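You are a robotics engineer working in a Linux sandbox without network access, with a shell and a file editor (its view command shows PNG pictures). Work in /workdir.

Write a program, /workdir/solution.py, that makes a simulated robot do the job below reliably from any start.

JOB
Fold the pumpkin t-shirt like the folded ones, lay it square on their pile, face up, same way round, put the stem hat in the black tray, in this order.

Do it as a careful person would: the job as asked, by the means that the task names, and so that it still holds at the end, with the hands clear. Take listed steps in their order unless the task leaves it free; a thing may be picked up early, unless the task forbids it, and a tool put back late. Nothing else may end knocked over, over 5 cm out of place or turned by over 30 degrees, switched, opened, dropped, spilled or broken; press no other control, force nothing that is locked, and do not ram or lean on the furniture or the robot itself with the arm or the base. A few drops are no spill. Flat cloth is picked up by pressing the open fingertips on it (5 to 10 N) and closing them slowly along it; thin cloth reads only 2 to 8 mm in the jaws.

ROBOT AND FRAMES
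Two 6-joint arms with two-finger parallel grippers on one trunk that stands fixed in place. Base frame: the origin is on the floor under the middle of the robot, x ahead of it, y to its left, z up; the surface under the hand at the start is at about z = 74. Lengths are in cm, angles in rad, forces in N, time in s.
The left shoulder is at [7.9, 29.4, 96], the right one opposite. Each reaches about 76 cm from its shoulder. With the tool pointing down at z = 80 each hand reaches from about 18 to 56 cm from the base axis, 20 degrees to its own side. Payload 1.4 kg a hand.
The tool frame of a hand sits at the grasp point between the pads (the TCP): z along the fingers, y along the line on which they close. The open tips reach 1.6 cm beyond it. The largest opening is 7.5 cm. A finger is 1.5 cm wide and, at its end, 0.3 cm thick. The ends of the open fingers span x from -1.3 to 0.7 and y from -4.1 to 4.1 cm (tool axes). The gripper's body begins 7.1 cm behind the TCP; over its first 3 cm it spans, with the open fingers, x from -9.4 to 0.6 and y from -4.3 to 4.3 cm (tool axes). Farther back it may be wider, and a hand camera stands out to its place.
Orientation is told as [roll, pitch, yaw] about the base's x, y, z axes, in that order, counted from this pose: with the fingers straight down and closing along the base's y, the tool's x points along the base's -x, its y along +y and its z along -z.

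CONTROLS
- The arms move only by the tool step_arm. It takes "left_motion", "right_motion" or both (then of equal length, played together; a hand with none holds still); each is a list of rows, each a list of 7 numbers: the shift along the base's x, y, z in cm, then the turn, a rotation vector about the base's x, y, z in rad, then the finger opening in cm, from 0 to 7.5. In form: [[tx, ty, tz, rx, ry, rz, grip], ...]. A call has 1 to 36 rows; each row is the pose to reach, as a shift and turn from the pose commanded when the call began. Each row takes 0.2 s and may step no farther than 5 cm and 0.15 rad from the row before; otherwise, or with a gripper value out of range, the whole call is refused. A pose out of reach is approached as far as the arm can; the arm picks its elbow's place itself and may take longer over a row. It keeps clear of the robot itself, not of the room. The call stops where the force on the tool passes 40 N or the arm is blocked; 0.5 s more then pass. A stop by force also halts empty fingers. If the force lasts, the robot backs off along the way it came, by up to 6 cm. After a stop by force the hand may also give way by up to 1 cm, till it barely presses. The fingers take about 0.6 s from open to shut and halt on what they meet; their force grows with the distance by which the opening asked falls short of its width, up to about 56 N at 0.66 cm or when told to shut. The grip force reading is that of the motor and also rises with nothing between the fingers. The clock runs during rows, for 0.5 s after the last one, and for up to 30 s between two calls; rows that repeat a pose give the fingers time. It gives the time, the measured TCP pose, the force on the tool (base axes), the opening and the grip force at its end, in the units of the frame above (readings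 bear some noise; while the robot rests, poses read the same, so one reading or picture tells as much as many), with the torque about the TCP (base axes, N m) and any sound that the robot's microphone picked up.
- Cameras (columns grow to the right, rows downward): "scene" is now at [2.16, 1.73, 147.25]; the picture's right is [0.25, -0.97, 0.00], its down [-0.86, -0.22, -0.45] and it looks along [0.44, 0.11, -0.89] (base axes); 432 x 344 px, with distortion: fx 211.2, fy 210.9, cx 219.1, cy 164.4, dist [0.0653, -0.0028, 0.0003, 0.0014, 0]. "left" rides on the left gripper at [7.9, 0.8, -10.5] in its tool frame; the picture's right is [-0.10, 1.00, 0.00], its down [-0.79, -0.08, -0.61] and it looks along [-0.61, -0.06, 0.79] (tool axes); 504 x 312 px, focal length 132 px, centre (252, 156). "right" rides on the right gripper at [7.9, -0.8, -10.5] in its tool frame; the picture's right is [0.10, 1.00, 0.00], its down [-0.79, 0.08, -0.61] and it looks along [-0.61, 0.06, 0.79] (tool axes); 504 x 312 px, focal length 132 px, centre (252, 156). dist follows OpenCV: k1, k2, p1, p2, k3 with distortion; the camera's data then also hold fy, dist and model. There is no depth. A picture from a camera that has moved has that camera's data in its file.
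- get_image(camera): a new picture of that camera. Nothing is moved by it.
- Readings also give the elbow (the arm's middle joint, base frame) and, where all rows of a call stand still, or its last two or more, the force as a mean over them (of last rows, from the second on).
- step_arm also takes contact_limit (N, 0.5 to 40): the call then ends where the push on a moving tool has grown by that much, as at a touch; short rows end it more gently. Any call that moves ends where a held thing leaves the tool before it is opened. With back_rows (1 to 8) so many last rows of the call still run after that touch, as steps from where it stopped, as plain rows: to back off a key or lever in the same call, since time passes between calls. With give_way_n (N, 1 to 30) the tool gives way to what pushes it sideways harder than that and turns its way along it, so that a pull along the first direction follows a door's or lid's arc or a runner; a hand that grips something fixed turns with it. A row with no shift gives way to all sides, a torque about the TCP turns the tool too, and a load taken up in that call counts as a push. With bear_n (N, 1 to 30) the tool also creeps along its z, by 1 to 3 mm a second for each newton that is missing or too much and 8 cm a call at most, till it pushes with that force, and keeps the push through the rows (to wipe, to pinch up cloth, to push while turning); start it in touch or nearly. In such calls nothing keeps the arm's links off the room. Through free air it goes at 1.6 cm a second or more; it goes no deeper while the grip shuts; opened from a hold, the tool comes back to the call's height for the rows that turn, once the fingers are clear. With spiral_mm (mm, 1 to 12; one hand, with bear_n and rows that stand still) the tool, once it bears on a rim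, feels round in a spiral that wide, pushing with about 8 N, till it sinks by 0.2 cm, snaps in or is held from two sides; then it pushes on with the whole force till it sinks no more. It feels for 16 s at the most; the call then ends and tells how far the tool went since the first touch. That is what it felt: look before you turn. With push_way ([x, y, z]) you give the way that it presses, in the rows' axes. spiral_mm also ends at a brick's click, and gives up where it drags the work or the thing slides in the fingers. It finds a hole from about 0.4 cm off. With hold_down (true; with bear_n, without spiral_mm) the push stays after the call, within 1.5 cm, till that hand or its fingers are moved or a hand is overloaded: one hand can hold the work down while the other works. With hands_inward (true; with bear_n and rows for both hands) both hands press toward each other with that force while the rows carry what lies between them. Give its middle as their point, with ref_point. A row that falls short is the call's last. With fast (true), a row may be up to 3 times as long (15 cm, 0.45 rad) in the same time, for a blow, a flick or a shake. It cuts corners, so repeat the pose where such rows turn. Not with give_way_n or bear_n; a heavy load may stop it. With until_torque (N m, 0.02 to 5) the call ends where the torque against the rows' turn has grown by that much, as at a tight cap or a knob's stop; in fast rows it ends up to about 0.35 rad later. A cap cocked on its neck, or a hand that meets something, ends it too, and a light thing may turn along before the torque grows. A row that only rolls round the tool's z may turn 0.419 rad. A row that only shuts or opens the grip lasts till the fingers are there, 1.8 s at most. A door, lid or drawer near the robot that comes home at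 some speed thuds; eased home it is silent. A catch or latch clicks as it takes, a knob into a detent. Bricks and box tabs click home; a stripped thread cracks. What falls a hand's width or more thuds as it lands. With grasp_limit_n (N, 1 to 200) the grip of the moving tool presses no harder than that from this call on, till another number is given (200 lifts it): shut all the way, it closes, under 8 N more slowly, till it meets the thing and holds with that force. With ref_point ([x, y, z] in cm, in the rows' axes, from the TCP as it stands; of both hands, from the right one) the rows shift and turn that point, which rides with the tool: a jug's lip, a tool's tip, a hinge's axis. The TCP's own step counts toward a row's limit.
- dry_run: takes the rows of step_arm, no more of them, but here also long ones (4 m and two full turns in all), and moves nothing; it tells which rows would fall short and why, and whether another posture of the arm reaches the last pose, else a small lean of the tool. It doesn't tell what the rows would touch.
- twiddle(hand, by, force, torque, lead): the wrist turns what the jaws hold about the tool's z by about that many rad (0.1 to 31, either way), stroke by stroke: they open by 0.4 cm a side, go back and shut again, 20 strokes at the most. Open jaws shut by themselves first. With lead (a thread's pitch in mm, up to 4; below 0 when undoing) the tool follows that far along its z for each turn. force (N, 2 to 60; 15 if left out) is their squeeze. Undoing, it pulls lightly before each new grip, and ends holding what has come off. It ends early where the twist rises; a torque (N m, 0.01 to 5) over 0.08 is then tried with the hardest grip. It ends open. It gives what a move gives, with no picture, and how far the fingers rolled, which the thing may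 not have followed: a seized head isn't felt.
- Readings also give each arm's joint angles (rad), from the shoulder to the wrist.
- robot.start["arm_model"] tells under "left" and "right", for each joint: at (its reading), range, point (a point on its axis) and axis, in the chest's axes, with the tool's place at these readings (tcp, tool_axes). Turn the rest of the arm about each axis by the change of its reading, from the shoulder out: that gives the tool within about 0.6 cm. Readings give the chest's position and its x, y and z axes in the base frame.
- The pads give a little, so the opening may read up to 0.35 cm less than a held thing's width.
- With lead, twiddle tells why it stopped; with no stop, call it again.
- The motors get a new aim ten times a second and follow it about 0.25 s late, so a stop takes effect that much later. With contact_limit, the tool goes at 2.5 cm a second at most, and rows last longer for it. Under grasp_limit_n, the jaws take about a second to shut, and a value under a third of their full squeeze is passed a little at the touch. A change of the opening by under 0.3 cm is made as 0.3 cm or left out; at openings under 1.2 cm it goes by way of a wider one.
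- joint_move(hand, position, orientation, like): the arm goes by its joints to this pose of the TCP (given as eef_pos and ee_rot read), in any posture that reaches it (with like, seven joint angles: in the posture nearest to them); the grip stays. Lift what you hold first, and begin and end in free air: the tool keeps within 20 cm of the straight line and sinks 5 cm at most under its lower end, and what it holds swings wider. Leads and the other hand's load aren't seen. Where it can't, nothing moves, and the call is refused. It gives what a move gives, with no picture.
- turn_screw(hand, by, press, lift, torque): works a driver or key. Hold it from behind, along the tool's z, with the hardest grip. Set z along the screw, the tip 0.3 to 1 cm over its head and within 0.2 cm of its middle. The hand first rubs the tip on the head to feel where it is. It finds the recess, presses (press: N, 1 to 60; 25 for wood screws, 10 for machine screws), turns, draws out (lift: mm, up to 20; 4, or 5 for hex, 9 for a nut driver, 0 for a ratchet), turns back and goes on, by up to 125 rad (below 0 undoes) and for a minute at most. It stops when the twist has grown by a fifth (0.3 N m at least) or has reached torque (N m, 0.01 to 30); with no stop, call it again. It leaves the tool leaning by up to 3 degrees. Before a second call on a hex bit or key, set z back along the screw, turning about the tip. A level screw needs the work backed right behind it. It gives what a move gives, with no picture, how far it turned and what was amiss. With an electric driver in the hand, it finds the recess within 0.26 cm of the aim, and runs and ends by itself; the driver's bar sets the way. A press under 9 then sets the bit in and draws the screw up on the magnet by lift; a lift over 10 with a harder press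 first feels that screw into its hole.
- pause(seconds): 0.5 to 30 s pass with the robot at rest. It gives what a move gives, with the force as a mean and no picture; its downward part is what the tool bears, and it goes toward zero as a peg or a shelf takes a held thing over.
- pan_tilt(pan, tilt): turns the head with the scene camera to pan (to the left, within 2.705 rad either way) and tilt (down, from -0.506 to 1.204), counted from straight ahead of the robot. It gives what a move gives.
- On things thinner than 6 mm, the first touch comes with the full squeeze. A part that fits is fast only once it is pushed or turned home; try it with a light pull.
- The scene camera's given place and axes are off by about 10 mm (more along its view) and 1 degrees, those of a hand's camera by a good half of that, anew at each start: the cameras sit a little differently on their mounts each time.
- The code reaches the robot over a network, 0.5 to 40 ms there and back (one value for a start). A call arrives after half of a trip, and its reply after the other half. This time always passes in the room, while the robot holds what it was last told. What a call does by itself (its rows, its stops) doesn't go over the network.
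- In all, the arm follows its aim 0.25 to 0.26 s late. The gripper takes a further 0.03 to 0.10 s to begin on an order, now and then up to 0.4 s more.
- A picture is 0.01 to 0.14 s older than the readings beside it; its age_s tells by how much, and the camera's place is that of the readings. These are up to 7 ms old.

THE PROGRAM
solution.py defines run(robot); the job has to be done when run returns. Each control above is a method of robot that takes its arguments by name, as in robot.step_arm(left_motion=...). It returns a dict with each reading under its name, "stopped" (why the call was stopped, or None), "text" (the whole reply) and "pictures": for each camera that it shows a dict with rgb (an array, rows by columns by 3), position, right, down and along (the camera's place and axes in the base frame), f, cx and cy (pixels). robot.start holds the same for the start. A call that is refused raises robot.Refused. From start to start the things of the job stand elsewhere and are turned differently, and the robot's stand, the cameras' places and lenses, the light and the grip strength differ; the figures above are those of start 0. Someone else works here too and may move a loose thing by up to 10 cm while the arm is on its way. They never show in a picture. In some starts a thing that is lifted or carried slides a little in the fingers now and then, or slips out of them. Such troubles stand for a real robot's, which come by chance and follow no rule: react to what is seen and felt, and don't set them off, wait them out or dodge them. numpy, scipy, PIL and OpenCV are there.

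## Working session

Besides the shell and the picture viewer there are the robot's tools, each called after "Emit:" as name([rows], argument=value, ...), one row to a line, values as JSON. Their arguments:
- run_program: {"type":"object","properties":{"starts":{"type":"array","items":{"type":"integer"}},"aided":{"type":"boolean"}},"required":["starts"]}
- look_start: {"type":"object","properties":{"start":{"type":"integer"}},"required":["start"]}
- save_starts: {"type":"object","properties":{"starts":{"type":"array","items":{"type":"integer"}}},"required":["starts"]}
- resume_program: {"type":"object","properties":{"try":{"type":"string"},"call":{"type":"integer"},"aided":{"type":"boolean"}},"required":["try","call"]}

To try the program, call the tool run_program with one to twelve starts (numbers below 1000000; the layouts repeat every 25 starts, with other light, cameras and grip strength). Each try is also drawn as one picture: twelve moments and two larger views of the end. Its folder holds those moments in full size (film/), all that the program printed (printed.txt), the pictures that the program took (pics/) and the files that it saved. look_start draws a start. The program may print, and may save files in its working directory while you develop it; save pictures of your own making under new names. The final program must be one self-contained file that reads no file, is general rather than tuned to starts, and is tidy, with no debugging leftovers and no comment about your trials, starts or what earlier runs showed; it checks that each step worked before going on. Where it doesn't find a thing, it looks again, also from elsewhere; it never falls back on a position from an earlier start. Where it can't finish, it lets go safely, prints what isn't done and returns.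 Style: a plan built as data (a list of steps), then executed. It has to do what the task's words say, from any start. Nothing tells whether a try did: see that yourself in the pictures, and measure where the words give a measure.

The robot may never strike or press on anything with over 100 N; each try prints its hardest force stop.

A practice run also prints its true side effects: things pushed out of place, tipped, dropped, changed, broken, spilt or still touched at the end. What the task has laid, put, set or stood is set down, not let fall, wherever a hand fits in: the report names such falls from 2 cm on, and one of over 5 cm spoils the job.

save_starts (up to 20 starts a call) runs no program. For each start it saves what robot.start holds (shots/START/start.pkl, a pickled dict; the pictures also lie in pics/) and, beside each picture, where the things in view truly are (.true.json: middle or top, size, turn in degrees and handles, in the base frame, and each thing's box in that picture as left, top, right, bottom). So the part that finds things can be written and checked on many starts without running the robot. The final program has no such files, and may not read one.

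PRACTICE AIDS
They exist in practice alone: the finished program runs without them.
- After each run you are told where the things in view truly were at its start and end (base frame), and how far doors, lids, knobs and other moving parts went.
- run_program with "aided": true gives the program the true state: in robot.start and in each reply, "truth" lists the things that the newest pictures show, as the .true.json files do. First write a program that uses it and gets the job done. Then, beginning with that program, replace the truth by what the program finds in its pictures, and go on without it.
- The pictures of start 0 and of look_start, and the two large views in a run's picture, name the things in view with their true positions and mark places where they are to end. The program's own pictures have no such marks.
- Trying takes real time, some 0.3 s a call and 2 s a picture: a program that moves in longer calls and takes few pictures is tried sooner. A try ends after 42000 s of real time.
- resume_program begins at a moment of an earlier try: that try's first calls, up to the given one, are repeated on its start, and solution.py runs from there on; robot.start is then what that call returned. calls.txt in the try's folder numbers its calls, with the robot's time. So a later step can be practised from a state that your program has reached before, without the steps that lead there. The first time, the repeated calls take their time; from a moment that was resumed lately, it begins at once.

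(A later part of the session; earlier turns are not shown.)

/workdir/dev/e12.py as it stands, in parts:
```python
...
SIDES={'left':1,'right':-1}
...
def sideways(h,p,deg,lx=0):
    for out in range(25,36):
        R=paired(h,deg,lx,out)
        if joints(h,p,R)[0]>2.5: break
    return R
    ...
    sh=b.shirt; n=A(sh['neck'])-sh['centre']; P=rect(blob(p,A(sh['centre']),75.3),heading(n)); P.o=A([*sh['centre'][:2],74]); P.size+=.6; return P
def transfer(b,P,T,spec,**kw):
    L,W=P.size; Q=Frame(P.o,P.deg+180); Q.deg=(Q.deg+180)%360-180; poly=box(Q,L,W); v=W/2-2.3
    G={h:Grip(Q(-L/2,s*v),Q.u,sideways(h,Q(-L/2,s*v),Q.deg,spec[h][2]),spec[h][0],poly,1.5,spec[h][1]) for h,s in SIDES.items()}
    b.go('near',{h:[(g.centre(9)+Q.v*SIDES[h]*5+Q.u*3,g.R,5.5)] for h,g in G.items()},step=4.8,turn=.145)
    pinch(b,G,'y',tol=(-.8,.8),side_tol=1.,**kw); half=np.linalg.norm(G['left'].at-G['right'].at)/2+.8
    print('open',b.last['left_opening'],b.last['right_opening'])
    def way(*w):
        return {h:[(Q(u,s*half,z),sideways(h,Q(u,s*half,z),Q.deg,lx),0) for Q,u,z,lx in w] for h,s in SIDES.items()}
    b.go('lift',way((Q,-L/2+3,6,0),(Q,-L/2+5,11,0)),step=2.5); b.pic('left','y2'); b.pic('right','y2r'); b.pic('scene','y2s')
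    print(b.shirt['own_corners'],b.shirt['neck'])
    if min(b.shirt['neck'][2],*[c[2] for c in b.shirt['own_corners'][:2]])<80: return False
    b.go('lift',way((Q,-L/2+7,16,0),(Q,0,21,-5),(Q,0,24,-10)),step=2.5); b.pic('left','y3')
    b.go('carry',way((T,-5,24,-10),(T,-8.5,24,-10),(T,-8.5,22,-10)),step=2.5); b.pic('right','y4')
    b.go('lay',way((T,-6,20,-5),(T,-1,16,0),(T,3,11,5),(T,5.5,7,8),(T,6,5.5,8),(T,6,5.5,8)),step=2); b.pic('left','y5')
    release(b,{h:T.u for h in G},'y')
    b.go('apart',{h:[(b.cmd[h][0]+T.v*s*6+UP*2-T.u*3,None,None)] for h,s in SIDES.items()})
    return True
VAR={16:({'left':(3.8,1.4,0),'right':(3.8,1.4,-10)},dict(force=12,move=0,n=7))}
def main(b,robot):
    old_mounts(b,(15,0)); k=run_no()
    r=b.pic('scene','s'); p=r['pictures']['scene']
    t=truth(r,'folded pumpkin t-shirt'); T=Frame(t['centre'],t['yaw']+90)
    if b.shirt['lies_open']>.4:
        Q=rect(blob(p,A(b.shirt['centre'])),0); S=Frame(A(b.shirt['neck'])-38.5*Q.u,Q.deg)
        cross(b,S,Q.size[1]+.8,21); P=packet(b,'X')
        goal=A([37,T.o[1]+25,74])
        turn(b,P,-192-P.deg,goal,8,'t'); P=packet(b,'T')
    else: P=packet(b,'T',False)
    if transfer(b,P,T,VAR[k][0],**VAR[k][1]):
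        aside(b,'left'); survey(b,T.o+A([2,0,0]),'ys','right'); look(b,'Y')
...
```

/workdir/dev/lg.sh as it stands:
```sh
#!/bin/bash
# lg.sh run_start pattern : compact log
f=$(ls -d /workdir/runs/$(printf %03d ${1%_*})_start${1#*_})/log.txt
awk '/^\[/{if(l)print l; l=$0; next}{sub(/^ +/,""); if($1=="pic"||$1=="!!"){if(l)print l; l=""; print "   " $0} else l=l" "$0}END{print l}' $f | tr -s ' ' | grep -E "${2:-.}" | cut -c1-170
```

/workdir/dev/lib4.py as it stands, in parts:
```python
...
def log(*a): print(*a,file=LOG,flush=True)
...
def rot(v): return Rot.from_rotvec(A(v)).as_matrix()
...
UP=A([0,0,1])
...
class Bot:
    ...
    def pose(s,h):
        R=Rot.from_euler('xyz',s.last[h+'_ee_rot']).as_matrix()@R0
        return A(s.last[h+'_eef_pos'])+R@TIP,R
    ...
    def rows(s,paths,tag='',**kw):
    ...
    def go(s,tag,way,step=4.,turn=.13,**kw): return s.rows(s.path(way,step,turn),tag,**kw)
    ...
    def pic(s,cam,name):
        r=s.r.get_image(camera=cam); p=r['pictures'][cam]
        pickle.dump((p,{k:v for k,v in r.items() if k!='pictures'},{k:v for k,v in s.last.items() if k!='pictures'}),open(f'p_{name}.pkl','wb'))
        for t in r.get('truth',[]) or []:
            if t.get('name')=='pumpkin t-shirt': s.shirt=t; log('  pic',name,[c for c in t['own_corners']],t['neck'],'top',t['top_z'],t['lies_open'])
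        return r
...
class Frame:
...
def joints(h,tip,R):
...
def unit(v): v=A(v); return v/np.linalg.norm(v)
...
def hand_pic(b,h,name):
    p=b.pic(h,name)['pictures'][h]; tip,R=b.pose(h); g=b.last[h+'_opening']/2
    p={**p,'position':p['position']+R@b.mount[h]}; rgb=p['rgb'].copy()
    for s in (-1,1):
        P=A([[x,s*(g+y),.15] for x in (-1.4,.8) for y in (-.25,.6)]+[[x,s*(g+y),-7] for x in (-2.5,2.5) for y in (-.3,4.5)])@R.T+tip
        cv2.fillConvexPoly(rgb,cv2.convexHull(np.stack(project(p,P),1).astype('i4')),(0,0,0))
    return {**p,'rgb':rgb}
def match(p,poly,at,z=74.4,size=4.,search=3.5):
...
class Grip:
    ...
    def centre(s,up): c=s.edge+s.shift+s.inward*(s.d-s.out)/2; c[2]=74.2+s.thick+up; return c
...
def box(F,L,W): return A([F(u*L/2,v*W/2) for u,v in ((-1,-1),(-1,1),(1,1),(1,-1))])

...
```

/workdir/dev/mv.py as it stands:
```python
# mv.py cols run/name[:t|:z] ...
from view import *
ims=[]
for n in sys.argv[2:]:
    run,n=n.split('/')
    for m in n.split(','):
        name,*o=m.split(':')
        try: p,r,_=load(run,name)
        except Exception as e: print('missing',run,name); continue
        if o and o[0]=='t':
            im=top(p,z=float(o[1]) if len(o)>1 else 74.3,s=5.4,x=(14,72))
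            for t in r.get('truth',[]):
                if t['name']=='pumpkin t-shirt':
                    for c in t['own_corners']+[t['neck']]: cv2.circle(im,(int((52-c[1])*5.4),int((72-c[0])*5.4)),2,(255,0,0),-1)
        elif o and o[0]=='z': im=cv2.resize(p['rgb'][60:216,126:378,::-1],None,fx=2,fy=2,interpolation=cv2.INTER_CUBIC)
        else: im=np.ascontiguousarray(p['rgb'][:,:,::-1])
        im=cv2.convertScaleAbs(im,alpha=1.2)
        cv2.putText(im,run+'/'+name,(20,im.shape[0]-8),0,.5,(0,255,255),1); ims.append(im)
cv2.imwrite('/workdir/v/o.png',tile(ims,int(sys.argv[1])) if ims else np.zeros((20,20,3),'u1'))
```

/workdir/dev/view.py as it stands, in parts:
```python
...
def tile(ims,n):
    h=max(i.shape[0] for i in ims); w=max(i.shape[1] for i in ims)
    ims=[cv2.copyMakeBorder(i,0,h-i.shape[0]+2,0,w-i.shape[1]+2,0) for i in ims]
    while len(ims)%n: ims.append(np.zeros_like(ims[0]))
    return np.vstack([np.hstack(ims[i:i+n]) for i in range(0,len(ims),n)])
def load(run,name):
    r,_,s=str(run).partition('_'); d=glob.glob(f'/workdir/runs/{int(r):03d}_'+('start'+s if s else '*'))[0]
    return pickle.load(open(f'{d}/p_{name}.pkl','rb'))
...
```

```bash
cd /workdir/dev; python3 mv.py 3 16_0/x2s,X:t,T:t,x2,x3:z,x5:z,yl0:z,yl1:z,y2:z,yr0:z,yr1:z,y2r:z; ./lg.sh 16_0 'pic (x2|x3|x5|X|T|yl1) |press|pinch|ease|touch|rect|down' | cut -c1-200
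```

```text
 !! rect [41.6 18.1] -1.0 [38.1 17.3] fill 0.99
[63.8] press l [24.18 25.18 75.01] [ 0.3 -25.3 -90.9] F [-0.9, 0.4, 5.0] o 3.74 0.0 cmd [24.02 25.11 74.52] r [23.25 12.81 75.18] [ -0.6 -26.2 88.8] F [0.0, -2.5, 4.3] o 
 !! touch left [0.7 0.2 0. ] 0.99 e 0.23 side 0.76
 !! touch right [ 0. -0.4 0. ] 0.98 e 0.25 side 1.01
[66.9] press l [24.46 25.9 74.92] [ 0.4 -25.3 -90.8] F [-1.5, 0.1, 6.5] o 3.74 0.0 cmd [24.26 25.86 74.43] r [23.51 11.9 75.11] [ -0.9 -26.1 88.8] F [-2.1, -1.0, 4.2] o 3
 !! touch left [0.8 1.2 0. ] 0.99 e 0.04 side 1.04
 !! touch right [ 0.1 -0.9 0. ] 0.99 e 0.09 side 0.61
[70.1] press l [24.58 26.97 74.82] [ 0.5 -25.2 -90.9] F [-1.4, 0.6, 7.4] o 3.74 0.0 cmd [24.33 26.89 74.33]
 !! touch left [0.8 1.6 0. ] 0.98 e -0.07 side 0.36
[71.8] pinch l [25.72 26.83 74.73] [ -1.1 -25.6 -89.9] F [-1.7, 0.6, 6.3] o 0.25 55.8 cmd [26.37 26.86 74.19] r [25.16 12.42 75.17] [ -0.1 -27.7 89.1] F [-1.8, -0.9, 4.5]
[72.7] ease l [26.15 26.79 76.27] [ -1. -25.6 -90. ] F [0.0, -0.9, -1.2] o 0.23 56.0 cmd [26.67 26.85 76.23] r [25.21 11.22 75.62] [ 1.1 -25. 88.5] F [0.1, 1.0, -0.3] o 0
 pic x2 [[26.9, 13.4, 95.4], [26.3, 26.4, 95.6], [42.1, 15.7, 75.2], [42.4, 24.0, 76.0]] [51.3, 20.0, 74.2] top 97.3 0.36
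 pic x3 [[42.6, 14.0, 83.2], [42.3, 27.2, 82.7], [42.0, 15.7, 75.3], [42.2, 24.0, 76.0]] [51.3, 20.0, 74.2] top 84.3 0.3
[79.4] down l [46.95 28.07 76.56] [ 0.2 -26.1 -90.8] F [-2.2, -0.6, 0.5] o 0.23 55.8 cmd [47.14 28.28 75.95] r [46.99 12.31 76.75] [ -0.4 -34.6 89.2] F [-0.9, 0.2, 0.9] o
 pic x5 [[46.6, 13.9, 77.9], [46.1, 26.9, 76.8], [42.3, 15.6, 75.0], [42.7, 24.0, 74.9]] [51.3, 20.1, 74.2] top 78.4 0.28
 pic X [[50.7, 14.4, 75.4], [49.5, 26.4, 77.3], [42.3, 15.7, 75.1], [42.6, 24.0, 74.9]] [51.3, 20.1, 74.2] top 78.5 0.28
 !! rect [41.1 19.4] -1.3153156821037038 [18.2 17.1] fill 1.0
[96.3] press l [41.34 19.95 75.33] [-0.5 -0.7 79.3] F [0.7, 0.5, 1.5] o 7.43 0.0 cmd [41.1 19.8 74.27]
 pic T [[30.4, 17.0, 74.9], [30.2, 5.2, 76.8], [38.8, 15.1, 75.1], [37.5, 6.8, 74.9]] [29.3, 11.4, 74.2] top 78.2 0.28
 !! rect [37.7 10.7] 172.6335393365702 [19.1 17.3] fill 0.99
[118.7] press l [31.71 17.63 75.13] [ 1. -25.8 -97.4] F [-1.9, 2.3, 13.7] o 5.29 0.1 cmd [31.31 17.69 74.38] r [29.65 5.26 75.07] [-10.8 -25.3 84.8] F [-2.0, -3.6, 11.8] 
 !! touch left [0.5 0.3 0. ] 0.92 e 0.4 side 1.23
 !! touch right [-0.8 -1.2 0. ] 0.91 e -0.24 side 1.18
[122.0] press l [32.17 18.75 74.92] [ 1. -25.7 -97.4] F [-2.8, 0.8, 11.5] o 5.31 0.1 cmd [31.86 18.86 74.17] r [29.11 4.07 75.03] [-10.8 -25.2 84.7] F [-3.4, -3.6, 12.4] 
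 !! touch left [0.6 1. 0. ] 0.93 e 0.09 side 0.77
 !! touch right [-0.7 -1.5 0. ] 0.86 e 0.28 side 0.21
[130.6] pinch l [33.95 18.21 74.68] [ 4.7 -26.8 -99.3] F [-0.6, 1.8, 13.0] o 0.34 56.2 cmd [31.86 18.86 73.93] r [30.33 5.66 74.69] [-13.5 -28.9 85.9] F [-3.0, -1.9, 10.3
[131.6] ease l [32.26 18.74 75.23] [ 0.3 -26.1 -97.5] F [1.2, -0.3, -0.2] o 0.34 56.5 cmd [32.15 18.83 76.18] r [29.74 4.28 74.85] [-11.6 -25.9 85. ] F [-0.2, 1.1, 0.1] o
 pic yl1 [[30.3, 17.9, 75.1], [29.3, 5.7, 75.7], [37.3, 15.3, 75.0], [36.3, 7.0, 75.0]] [28.5, 10.9, 74.2] top 78.0 0.27
```

View /workdir/v/o.png

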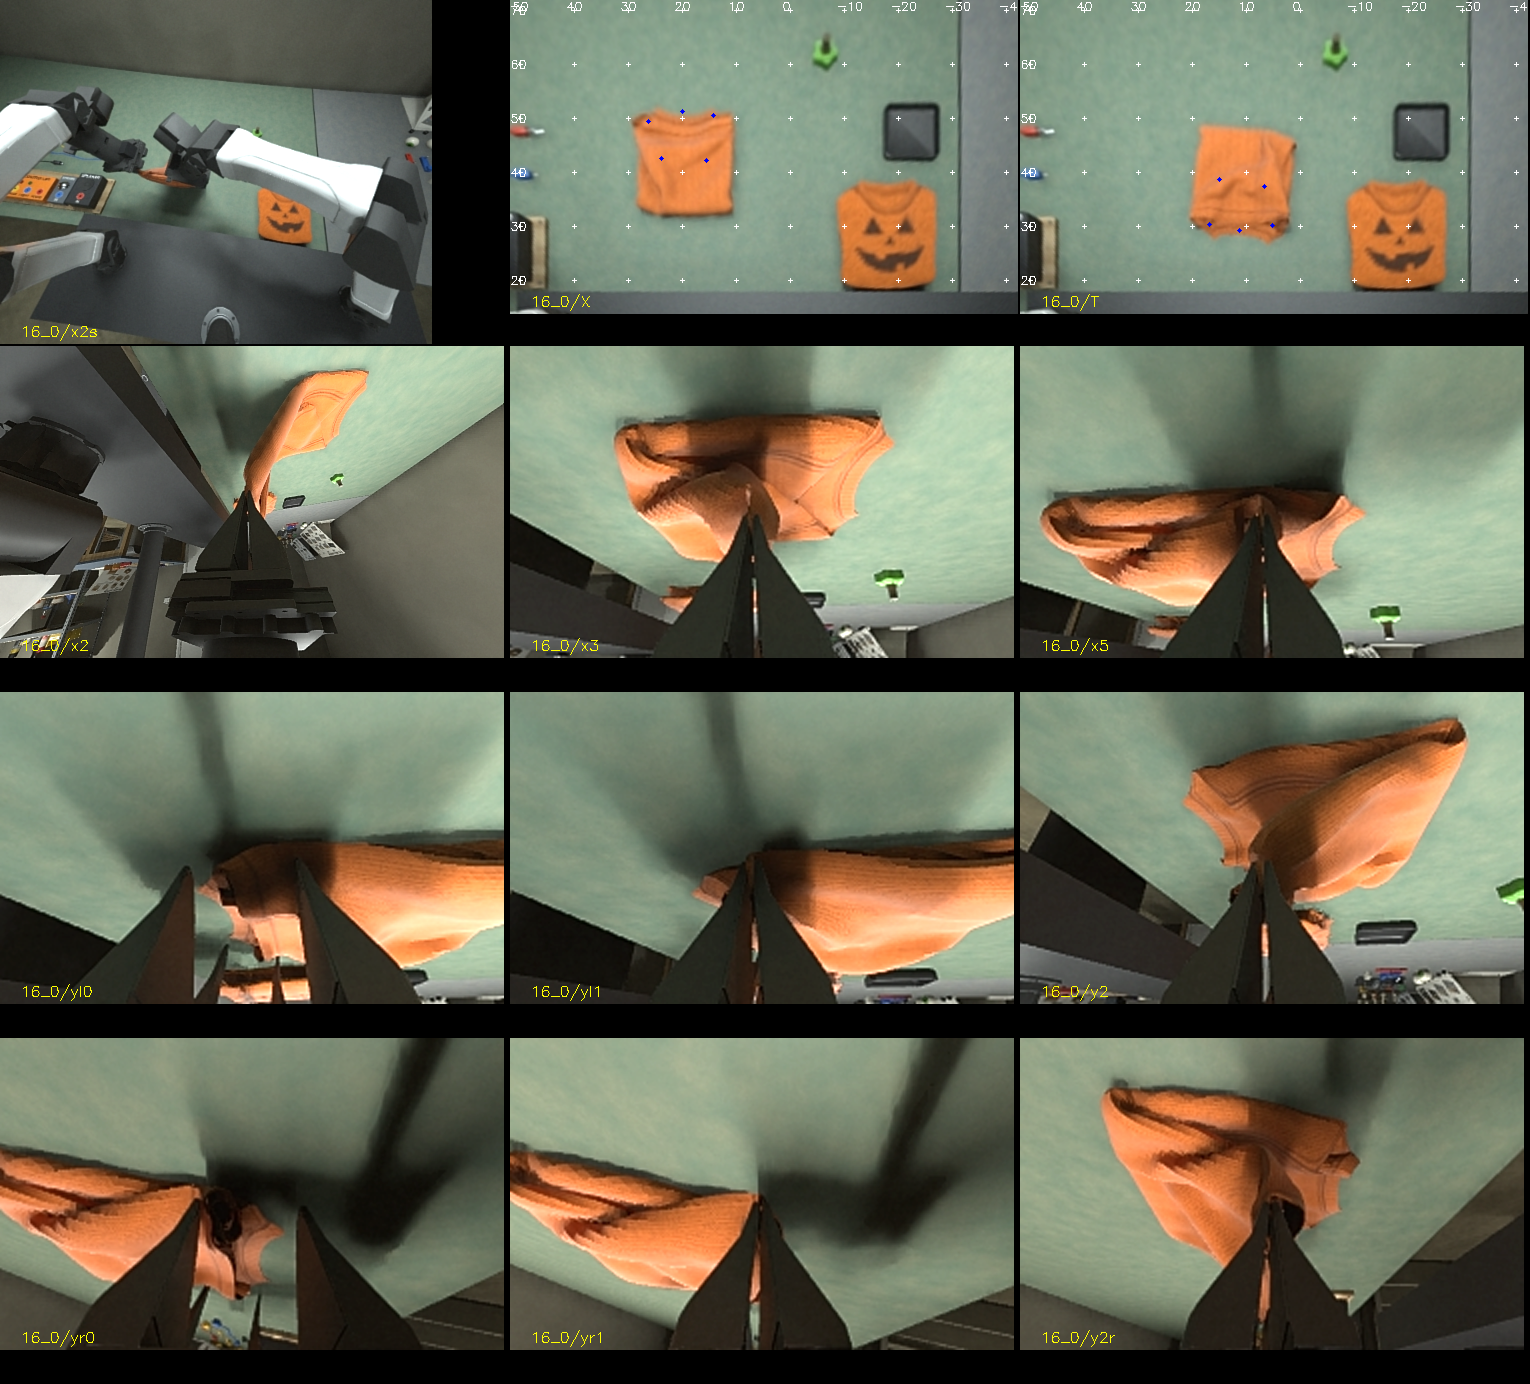

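```bash
cd /workdir/dev; python3 - <<'E'
s=open('e12.py').read()
a=s.index('def transfer'); z=s.index("    print('open'")
s=s[:a]+'''def tilt_at(spec,g):
    t0,stack,top=spec[2:5]
    return min(top,t0+np.degrees(np.arcsin(min(1,stack/max(g,.01)))))
def bite(b,Q,L,W,spec,force,n=8):
    poly=box(Q,L,W); v=W/2-3.; G={}
    for h,s in SIDES.items():
        d,out=spec[h][:2]; G[h]=Grip(Q(-L/2,s*v),Q.u,sideways(h,Q(-L/2,s*v),Q.deg,-tilt_at(spec[h],d+out)),d,poly,1.,out)
    b.go('near',{h:[(g.centre(9)+Q.v*SIDES[h]*5+Q.u*3,g.R,5.5)] for h,g in G.items()},step=4.8,turn=.145)
    b.go('over',{h:[(g.centre(6),g.R,None),(g.centre(3.5),g.R,g.d+g.out)] for h,g in G.items()})
    aim={}
    for h,g in G.items():
        s,q=match(hand_pic(b,h,'y'+h[0]+'h'),g.poly,g.edge,75.); g.shift=(s@Q.u)*Q.u+np.clip(s@Q.v,-.7,.7)*Q.v
        aim[h]=b.cmd[h][0]+(g.centre(0)-b.pose(h)[0])*[1,1,0]; log('  !! aim',h,s.round(2),round(q,2))
    d=(aim['left']-aim['right'])*[1,1,0]; lack=max(0,12.4-np.linalg.norm(d))
    for h in G: aim[h]=aim[h]+unit(d)*lack/2*SIDES[h]
    b.go('align',{h:[(aim[h]*[1,1,0]+UP*G[h].centre(up)[2],None,None) for up in (3,.6)] for h in G})
    b.rows({h:[(*b.cmd[h],b.grip[h])]*9 for h in G},'press',bear_n=force,push_way=[0,0,-1])
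    for h in G: b.pic(h,'y'+h[0]+'0')
    paths={}
    for h,g in G.items():
        p,R=b.cmd[h]; g0=b.grip[h]; t0=tilt_at(spec[h],g0); paths[h]=[]; t=t0
        for k in range(1,n+4):
            op=g0*max(0,1-k/n); t=min(t+8,tilt_at(spec[h],op)); a0,a=np.radians([t0,t])
            paths[h].append((p+Q.u*(g0*np.cos(a0)-op*np.cos(a))/2*spec[h][5]+UP*(op*np.sin(a)-g0*np.sin(a0))/2,rot(-Q.v*(a-a0))@R,op))
    b.rows(paths,'pinch',bear_n=force,push_way=[0,0,-1])
    for h,g in G.items(): g.at=b.pose(h)[0]
    b.go('ease',{h:[(b.cmd[h][0]*[1,1,0]+UP*(g.at[2]+2),None,0)]*2 for h,g in G.items()})
    for h in G: b.pic(h,'y'+h[0]+'1')
    return G
def transfer(b,P,T,spec,force):
    L,W=P.size; Q=Frame(P.o,P.deg+180); Q.deg=(Q.deg+180)%360-180
    G=bite(b,Q,L,W,spec,force); half=np.linalg.norm(G['left'].at-G['right'].at)/2+.8
'''+s[z:]
a=s.index('VAR='); z=s.index('def main')
s=s[:a]+'''VAR={17:({'left':(7.2,-2.2,0,0,0,1),'right':(4.5,1.,6,.7,38,1)},dict(force=8)),
18:({'left':(4.5,1.,25,0,25,1),'right':(7.2,-2.2,8,0,8,1)},dict(force=8))}
'''+s[z:]
open('e12.py','w').write(s)
E
cat lib4.py e12.py > ../solution.py; RUN=17 python3 fake.py 0; grep -n get_image ../runs/016_start0/calls.txt | awk '{printf "%s:%s ",$1,$2}' | cut -c1-600; ./lg.sh 16_0 'park' | cut -c1-30
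```

```text
open 0.25 0.25
[[19.2, 3.4, 74.2], [19.2, 33.6, 74.3], [49.8, 41.5, 74.3], [49.8, -4.5, 74.3]] [57.7, 18.5, 74.2]
0 t 61
3:3:3.0 4:4:3.0 7:7:7.1 10:10:10.0 13:13:12.7 15:15:16.3 17:17:18.4 19:19:20.4 22:22:23.4 25:25:26.5 28:28:29.6 31:31:32.3 33:33:35.9 35:35:37.8 39:39:42.9 46:46:55.0 47:47:55.0 50:50:60.9 51:51:60.9 54:54:63.8 55:55:63.9 58:58:66.9 59:59:67.0 62:62:70.1 65:65:72.8 66:66:72.8 68:68:75.1 69:69:75.2 71:71:77.5 72:72:77.5 74:74:79.4 76:76:81.4 77:77:81.4 82:82:91.2 85:85:96.4 87:87:102.7 92:92:110.3 95:95:115.8 96:96:115.8 99:99:118.8 100:100:118.8 103:103:122.1 104:104:122.1 107:107:131.6 108:108:131.6 110:110:133.2 111:111:133.2 112:112:133.2 
[91.2] park l [24.04 49.76 97.
[110.3] park l [24.07 50.11 97
```

Emit:
resume_program(try="016_start0", call=92, aided=true)

```text
start 0: the program ran to its end; ended at 126 s after 18 calls; force stops 0; side effects: cs tee is still touched; picture: runs/017_start0/film.png
truly, at the start (base frame, cm): pumpkin t-shirt middle [39.7, 18.5, 74.2], its own corners (two of the hem, then the upper outer ends) [[19.2, 3.4, 74.2], [19.2, 33.6, 74.3], [49.8, 41.5, 74.3], [49.8, -4.5, 74.3]], the middle of its top edge [57.7, 18.5, 74.2], 100% lying open; stem hat middle [62.2, -5.8, 76.3], turned 137.0 degrees; tray top [47.7, -21.5, 74.4], turned -90.0 degrees; folded pumpkin t-shirt middle [28.5, -16.6, 77.0], turned -89.0 degrees; folded pumpkin t-shirt middle [29.2, -17.2, 75.0], turned -91.0 degrees; black tray middle [47.7, -21.5, 74.9], turned -90.0 degrees; blue plug middle [40.2, 49.6, 74.7], turned 90.0 degrees; red plug middle [48.2, 49.3, 74.7], turned 90.0 degrees; yellow plug middle [44.2, 56.6, 74.7], turned 90.0 degrees
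truly, at the end (base frame, cm): pumpkin t-shirt middle [37.5, 10.8, 77.5], its own corners (two of the hem, then the upper outer ends) [[31.0, 16.6, 83.0], [34.0, 4.9, 83.8], [34.7, 14.0, 75.1], [36.6, 6.2, 76.9]], the middle of its top edge [30.1, 8.3, 79.3], 23% lying open; stem hat middle [62.2, -5.8, 76.3], turned 137.0 degrees; tray top [47.7, -21.5, 74.4], turned -90.0 degrees; folded pumpkin t-shirt middle [28.5, -16.6, 77.0], turned -89.0 degrees; folded pumpkin t-shirt middle [29.2, -17.2, 75.0], turned -91.0 degrees; black tray middle [47.7, -21.5, 74.9], turned -90.0 degrees; blue plug middle [40.2, 49.6, 74.7], turned 90.0 degrees; red plug middle [48.2, 49.3, 74.7], turned 90.0 degrees; yellow plug middle [44.2, 56.6, 74.7], turned 90.0 degrees
open 0.61 0.76
[[31.0, 16.6, 83.0], [34.0, 4.9, 83.8], [34.7, 14.0, 75.1], [36.6, 6.2, 76.9]] [30.1, 8.3, 79.3]
```

Emit:
resume_program(try="016_start0", call=92, aided=true)

```text
start 0: the program ran to its end; ended at 123 s after 18 calls; force stops 1, the hardest at 40 N; side effects: cs tee is still touched; picture: runs/018_start0/film.png
truly, at the start (base frame, cm): pumpkin t-shirt middle [39.7, 18.5, 74.2], its own corners (two of the hem, then the upper outer ends) [[19.2, 3.4, 74.2], [19.2, 33.6, 74.3], [49.8, 41.5, 74.3], [49.8, -4.5, 74.3]], the middle of its top edge [57.7, 18.5, 74.2], 100% lying open; stem hat middle [62.2, -5.8, 76.3], turned 137.0 degrees; tray top [47.7, -21.5, 74.4], turned -90.0 degrees; folded pumpkin t-shirt middle [28.5, -16.6, 77.0], turned -89.0 degrees; folded pumpkin t-shirt middle [29.2, -17.2, 75.0], turned -91.0 degrees; black tray middle [47.7, -21.5, 74.9], turned -90.0 degrees; blue plug middle [40.2, 49.6, 74.7], turned 90.0 degrees; red plug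 middle [48.2, 49.3, 74.7], turned 90.0 degrees; yellow plug middle [44.2, 56.6, 74.7], turned 90.0 degrees
truly, at the end (base frame, cm): pumpkin t-shirt middle [38.8, 10.6, 77.1], its own corners (two of the hem, then the upper outer ends) [[34.2, 17.5, 84.6], [31.4, 4.4, 83.3], [38.3, 15.1, 75.1], [37.0, 6.8, 75.1]], the middle of its top edge [29.1, 11.5, 74.2], 26% lying open; stem hat middle [62.2, -5.8, 76.3], turned 137.0 degrees; tray top [47.7, -21.5, 74.4], turned -90.0 degrees; folded pumpkin t-shirt middle [28.5, -16.6, 77.0], turned -89.0 degrees; black tray middle [47.7, -21.5, 74.9], turned -90.0 degrees; blue plug middle [40.2, 49.6, 74.7], turned 90.0 degrees; red plug middle [48.2, 49.3, 74.7], turned 90.0 degrees; yellow plug middle [44.2, 56.6, 74.7], turned 90.0 degrees
open 0.31 0.5
[[34.2, 17.5, 84.6], [31.4, 4.4, 83.3], [38.3, 15.1, 75.1], [37.0, 6.8, 75.1]] [29.1, 11.5, 74.2]
```

```bash
cd /workdir/dev; python3 mv.py 3 17_0/yl0:z,yl1:z,y2:z,yr0:z,yr1:z,y2r:z 18_0/yl0:z,yl1:z,y2:z,yr0:z,yr1:z,y2r:z; for r in 17 18; do grep -A2 -E '\] (press|pinch|ease|align)' ../runs/0${r}_start0/log.txt | tr -s ' '| cut -c1-150; done
```

```text
[117.3] align 
 l [35.54 17.01 76.18] [ 0.9 -25.2 -97. ] F [-0.2, 0.5, 1.0] o 5.02 0.1 cmd [35.27 17.18 75.8 ]
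 r [29.98 6.12 76.12] [-14.4 -25.2 86.1] F [0.5, -1.6, 0.8] o 5.58 0.0 cmd [29.83 6.03 75.8 ]
[119.6] press 
 l [35.78 16.97 75.21] [ 1.3 -25.3 -97.1] F [-1.8, 1.2, 8.8] o 5.02 0.0 cmd [35.27 17.18 74.33]
 r [29.95 6.24 75.32] [-14.5 -25.3 86.1] F [-0.9, -3.7, 9.0] o 5.56 0.0 cmd [29.83 6.03 73.96]
--
[122.4] pinch 
 l [37.05 16.75 75.1 ] [ -0.9 -25.3 -95.7] F [-3.1, 0.5, 8.4] o 0.63 16.1 cmd [37.75 16.88 74.13]
 r [33.55 7.56 75.05] [-45.5 -25.2 97.8] F [-2.3, -1.1, 7.3] o 0.76 15.4 cmd [32.49 5.71 73.62]
[123.3] ease 
 l [36.89 16.82 76.32] [ -1.5 -25.2 -95.8] F [0.5, 0.6, 0.0] o 0.61 15.3 cmd [37.75 16.88 77.1 ]
 r [32.72 5.98 75.48] [-41.9 -21.3 97. ] F [0.3, 1.8, -0.4] o 0.76 16.0 cmd [32.49 5.71 77.05]
[116.6] align 
 l [31.6 17.8 76.31] [ 27.2 -24.6 -102.9] F [-4.2, 3.0, 13.1] o 5.33 0.1 cmd [31.51 17.76 75.8 ]
 r [33.42 5.56 76.37] [ -8.8 -25.3 84.5] F [0.4, -1.5, 0.9] o 4.99 0.0 cmd [33.27 5.48 75.8 ]
[118.9] press 
 l [31.59 17.78 76.28] [ 27.1 -24.5 -102.9] F [-3.5, 3.1, 12.5] o 5.33 0.1 cmd [31.51 17.76 75.53]
 r [33.87 6.17 75.64] [ -9.8 -26.8 84.9] F [-1.1, -1.8, 8.1] o 4.97 0.0 cmd [33.27 5.48 74.21]
--
[119.9] pinch STOP:stopped in row 3 (left hand): the force on the tool passed its limit at 40 N (the readings
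 l [31.5 17.91 76.09] [ 26.8 -24.5 -102.6] F [-1.4, 1.1, 4.8] o 4.12 0.0 cmd [31.5 17.91 76.09]
 r [34.01 6.52 75.75] [ -9.4 -27.5 84.8] F [0.9, 0.5, 1.7] o 3.11 0.1 cmd [34.01 6.52 75.75]
--
[120.8] ease 
 l [31.13 18.06 77.7 ] [ 25.9 -24.3 -102.2] F [-0.5, -0.2, -2.5] o 0.31 56.1 cmd [31.5 17.91 78.09]
 r [33.66 6.07 76.7 ] [ -8.8 -26.6 84.7] F [-0.6, 0.0, -1.1] o 0.5 55.1 cmd [34.01 6.52 77.75]
```

View /workdir/v/o.png

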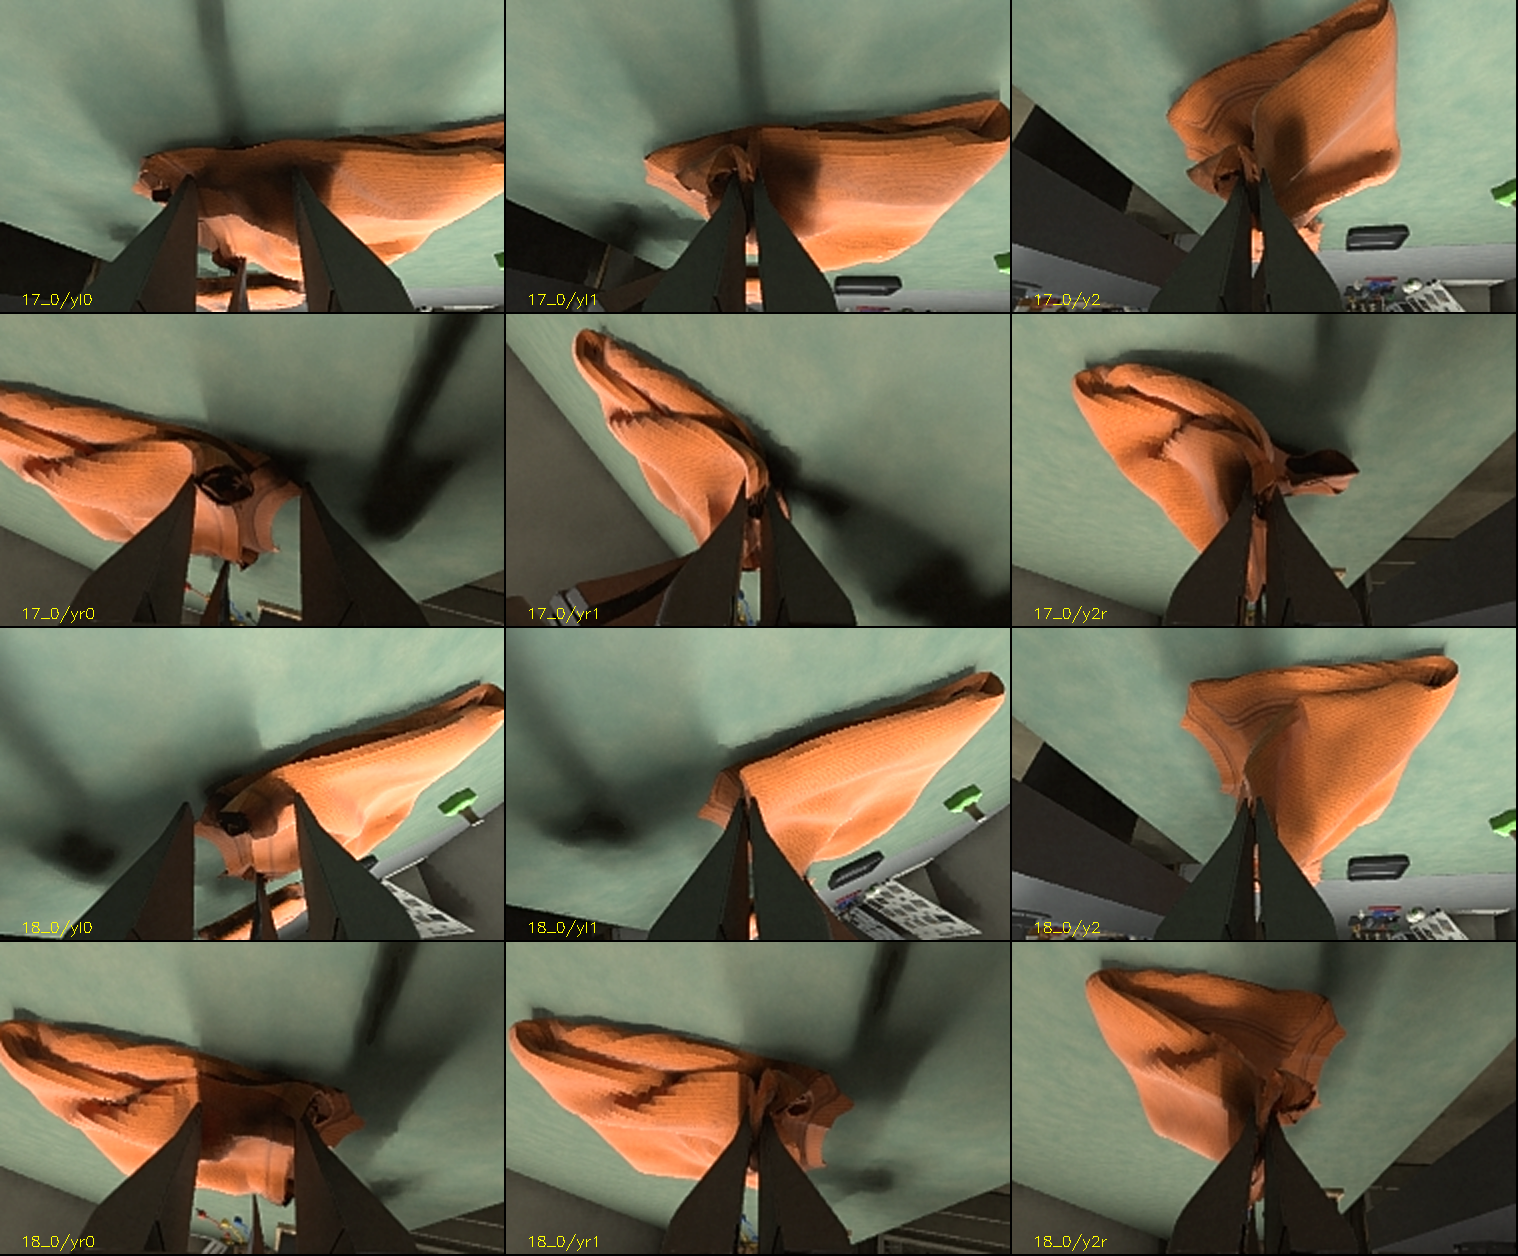

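```bash
cd /workdir/dev
python3 - <<'E'
s=open('e12.py').read()
s=s.replace("VAR={","VAR={19:({'left':(4.3,1.,6,.7,38,1),'right':(4.0,1.,6,.7,32,1)},dict(force=7)),\n")
s=s.replace("for up in (3,.6)]","for up in (3,1.2)]")
open('e12.py','w').write(s)
E
cat lib4.py e12.py > ../solution.py; RUN=19 python3 fake.py 0
```

```text
open 0.25 0.25
[[19.2, 3.4, 74.2], [19.2, 33.6, 74.3], [49.8, 41.5, 74.3], [49.8, -4.5, 74.3]] [57.7, 18.5, 74.2]
0 t 61
```

Emit:
resume_program(try="016_start0", call=92, aided=true)

```text
start 0: the program ran to its end; ended at 149 s after 35 calls; force stops 0; side effects: none; picture: runs/019_start0/film.png
truly, at the start (base frame, cm): pumpkin t-shirt middle [39.7, 18.5, 74.2], its own corners (two of the hem, then the upper outer ends) [[19.2, 3.4, 74.2], [19.2, 33.6, 74.3], [49.8, 41.5, 74.3], [49.8, -4.5, 74.3]], the middle of its top edge [57.7, 18.5, 74.2], 100% lying open; stem hat middle [62.2, -5.8, 76.3], turned 137.0 degrees; tray top [47.7, -21.5, 74.4], turned -90.0 degrees; folded pumpkin t-shirt middle [28.5, -16.6, 77.0], turned -89.0 degrees; folded pumpkin t-shirt middle [29.2, -17.2, 75.0], turned -91.0 degrees; black tray middle [47.7, -21.5, 74.9], turned -90.0 degrees; blue plug middle [40.2, 49.6, 74.7], turned 90.0 degrees; red plug middle [48.2, 49.3, 74.7], turned 90.0 degrees; yellow plug middle [44.2, 56.6, 74.7], turned 90.0 degrees
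truly, at the end (base frame, cm): pumpkin t-shirt middle [28.8, -16.0, 79.2], its own corners (two of the hem, then the upper outer ends) [[40.1, -10.1, 77.8], [39.7, -21.4, 79.1], [27.4, -12.0, 79.6], [29.4, -18.6, 78.6]], the middle of its top edge [36.1, -17.1, 78.8], 29% lying open; stem hat middle [62.2, -5.8, 76.3], turned 137.0 degrees; tray top [47.7, -21.5, 74.4], turned -90.0 degrees; blue plug middle [40.2, 49.6, 74.7], turned 90.0 degrees; yellow plug middle [44.2, 56.6, 74.7], turned 90.0 degrees; red plug middle [48.2, 49.3, 74.7], turned 90.0 degrees; black plug middle [36.2, 70.3, 74.7], turned 90.0 degrees; folded pumpkin t-shirt middle [28.5, -16.6, 77.0], turned -89.0 degrees; folded pumpkin t-shirt middle [29.2, -17.2, 75.0], turned -91.0 degrees; black tray middle [47.7, -21.5, 74.9], turned -90.0 degrees; red tie bar middle [55.7, -63.8, 75.2], turned 0.0 degrees; black lead middle [35.5, 84.6, 74.6]
open 0.59 0.7
[[33.9, 17.1, 84.2], [34.0, 5.1, 84.1], [37.7, 15.4, 77.3], [36.8, 6.9, 77.1]] [32.3, 10.3, 83.2]
```

```bash
cd /workdir/dev; python3 mv.py 3 19_0/yl0:z,yl1:z,y2:z,y3:z,y4,y5:z,yl3:z,ys:z,Y:t:79; grep -A2 -E '\] (press|pinch|ease|lay|carry)' ../runs/019_start0/log.txt | tr -s ' '| cut -c1-150; ./lg.sh 19_0 'pic (y3|y4|y5|Y)'
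```

```text
[118.8] press 
 l [31.62 17.91 75.46] [ 15.6 -25.2 -100.8] F [-0.7, 2.0, 8.1] o 5.33 0.1 cmd [31.4 17.97 74.71]
 r [29.72 5.8 75.27] [-15.2 -25. 85.7] F [-1.8, -2.8, 9.0] o 4.97 0.0 cmd [29.62 5.7 73.93]
--
[121.6] pinch 
 l [35.19 17.1 75.88] [ 45.7 -21.4 -113. ] F [-1.7, 1.4, 6.4] o 0.65 12.3 cmd [33.95 17.64 75.05]
 r [32.99 7.12 75.06] [-38.5 -26.4 94.8] F [-1.9, -1.0, 7.3] o 0.72 21.8 cmd [32.02 5.38 73.66]
[122.5] ease 
 l [34.09 17.57 77.28] [ 41.7 -21.3 -111.5] F [0.6, -0.1, 0.7] o 0.59 9.8 cmd [33.95 17.64 77.88]
 r [32.22 5.63 75.64] [-35.3 -22.9 93.7] F [-1.0, 1.2, -0.4] o 0.7 20.7 cmd [32.02 5.38 77.06]
--
[130.9] carry 
 l [ 19.59 -10.92 94.9 ] [ 10.3 -24.8 -91.3] F [0.5, -3.4, 0.7] o 0.59 9.5 cmd [ 19.9 -10.82 96. ]
 r [ 20.17 -22.68 94.8 ] [-10.2 -25.2 92.5] F [0.3, 0.2, 1.2] o 0.68 20.1 cmd [ 20.1 -22.67 96. ]
--
[134.4] lay 
 l [ 34.11 -11.1 80.1 ] [ -8. -26.5 -87.1] F [-2.3, 1.5, 2.6] o 0.59 9.7 cmd [ 34.4 -10.57 79.5 ]
 r [ 33.93 -22.23 79.37] [ 9.8 -25.3 87.6] F [-2.9, 0.1, 7.3] o 0.68 20.1 cmd [ 34.6 -22.42 79.5 ]
 pic y3 [[38.7, 16.7, 96.6], [38.7, 4.8, 96.8], [39.4, 15.3, 88.1], [40.1, 6.5, 87.9]] [37.0, 10.1, 95.7] top 98.4 0.1
 pic y4 [[19.7, -10.4, 94.1], [20.1, -22.7, 96.3], [20.8, -12.3, 86.3], [21.7, -20.5, 85.9]] [18.6, -17.0, 93.9] top 96.3 0.09
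 pic y5 [[34.1, -10.8, 80.4], [34.4, -22.1, 80.9], [27.4, -12.0, 79.7], [29.5, -18.6, 78.6]] [32.7, -17.0, 80.7] top 81.8 0.24
 pic Y [[40.1, -10.1, 77.8], [39.7, -21.4, 79.1], [27.4, -12.0, 79.6], [29.4, -18.6, 78.6]] [36.1, -17.1, 78.8] top 81.9 0.29
```

View /workdir/v/o.png

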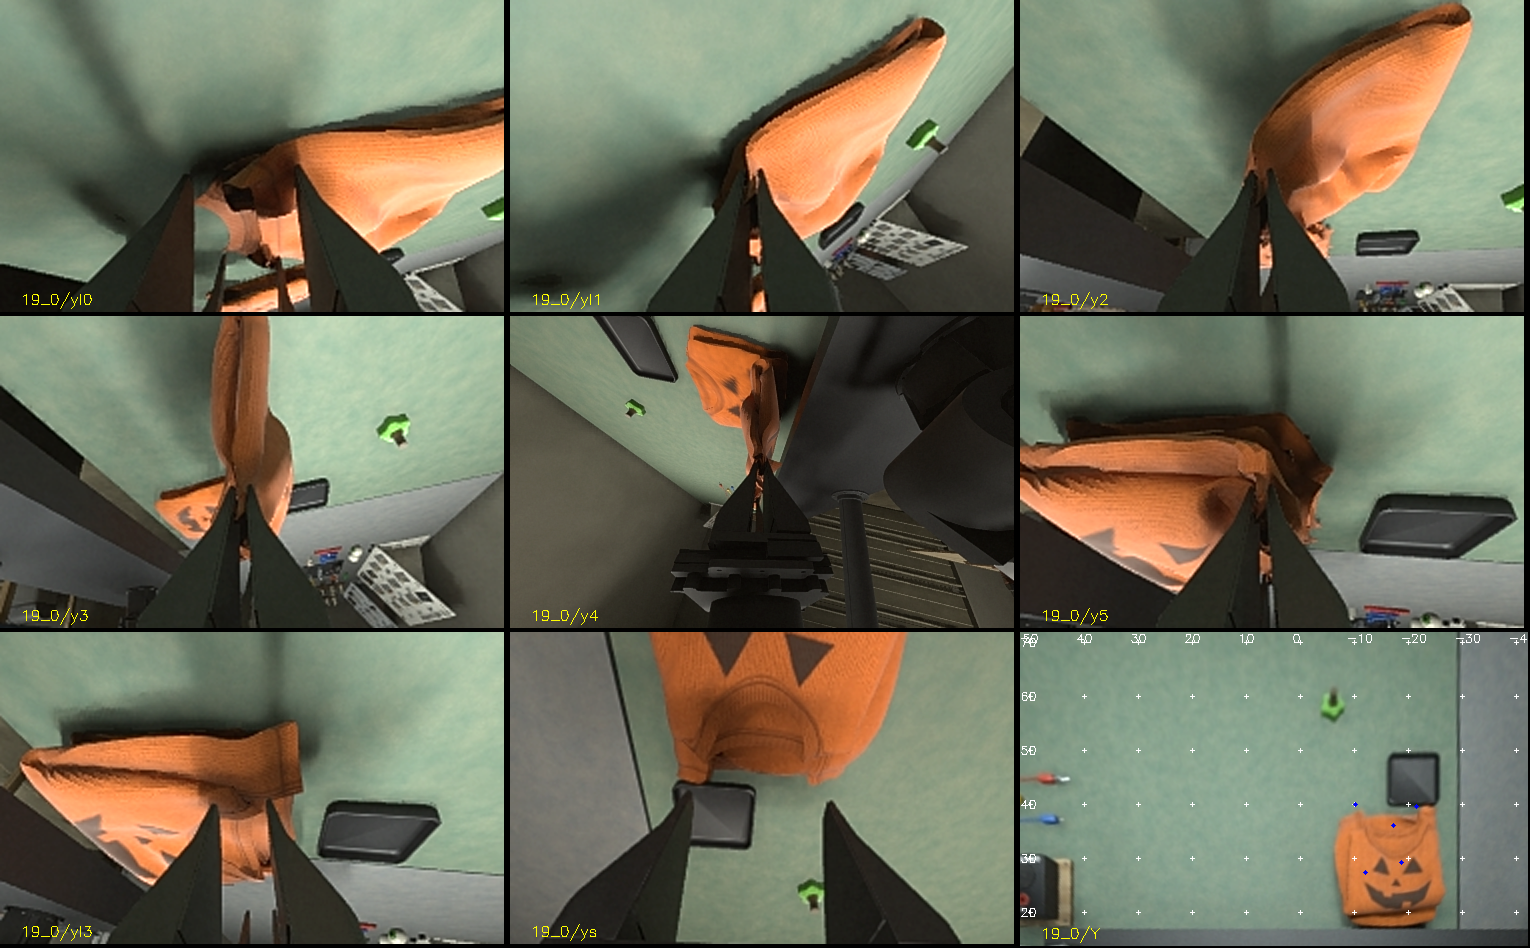

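```bash
cd /workdir/dev; ls ../runs/019_start0/film ; python3 -c "
from PIL import Image
im=Image.open('/workdir/runs/019_start0/film.png'); print(im.size)
w,h=im.size; im.crop((0,int(h*.6),w,h)).save('/workdir/v/o.png')"
```

```text
00_110s.png
01_110s.png
02_110s.png
03_110s.png
04_116s.png
05_125s.png
06_125s.png
07_125s.png
08_134s.png
09_144s.png
10_149s.png
11_149s.png
(1280, 1000)
```

View /workdir/v/o.png

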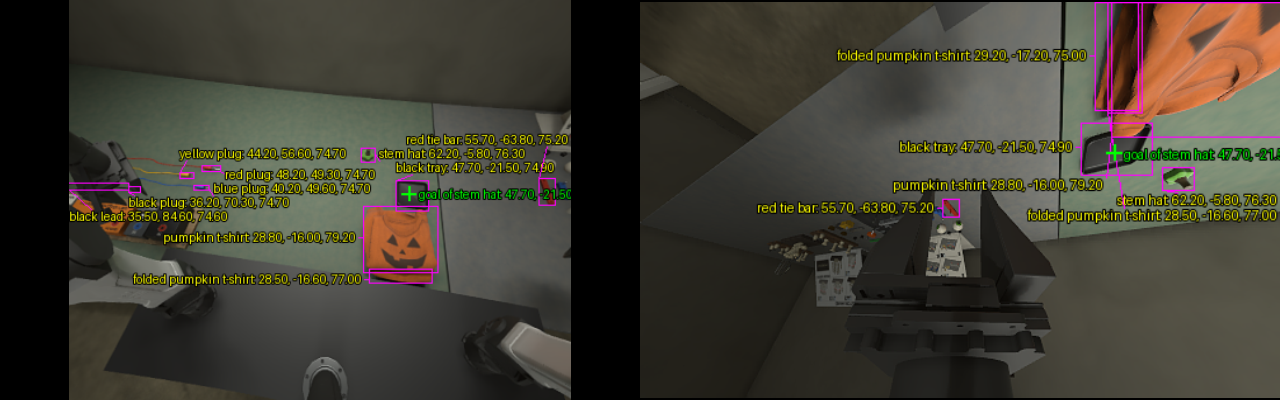

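```bash
cd /workdir/dev; python3 - <<'E'
from view import *
p,r,_=load('19_0','Y'); print([t for t in r['truth'] if 'shirt' in t['name']])
a=top(p,z=80,x=(14,46),y=(-32,0),s=18,grid=False)
p0,r,_=load('19_0','s'); b=top(p0,z=78,x=(14,46),y=(-32,0),s=18,grid=False)
q,_,_=load('19_0','ys'); c=cv2.resize(q['rgb'][0:160,150:340,::-1],None,fx=3,fy=3,interpolation=cv2.INTER_CUBIC)
cv2.imwrite('/workdir/v/o.png',tile([cv2.convertScaleAbs(x,alpha=1.2) for x in (a,b,c)],3))
E
```

```text
[{'name': 'pumpkin t-shirt', 'centre': [28.8, -16.0, 79.2], 'corners': [[39.2, -7.0, 75.5], [20.6, -7.7, 79.2], [22.1, -24.9, 79.7], [39.7, -24.6, 79.1]], 'top_z': 81.9, 'own_corners': [[40.1, -10.1, 77.8], [39.7, -21.4, 79.1], [27.4, -12.0, 79.6], [29.4, -18.6, 78.6]], 'lies_open': 0.29, 'neck': [36.1, -17.1, 78.8]}, {'name': 'folded pumpkin t-shirt', 'centre': [28.5, -16.6, 77.0], 'size': [18.0, 19.9, 2.0], 'yaw': -89.0, 'tilt': 0, 'foot_top_z': [76.0, 78.1]}, {'name': 'folded pumpkin t-shirt', 'centre': [29.2, -17.2, 75.0], 'size': [18.0, 19.9, 2.0], 'yaw': -91.0, 'tilt': 0, 'foot_top_z': [73.7, 76.2]}]
```

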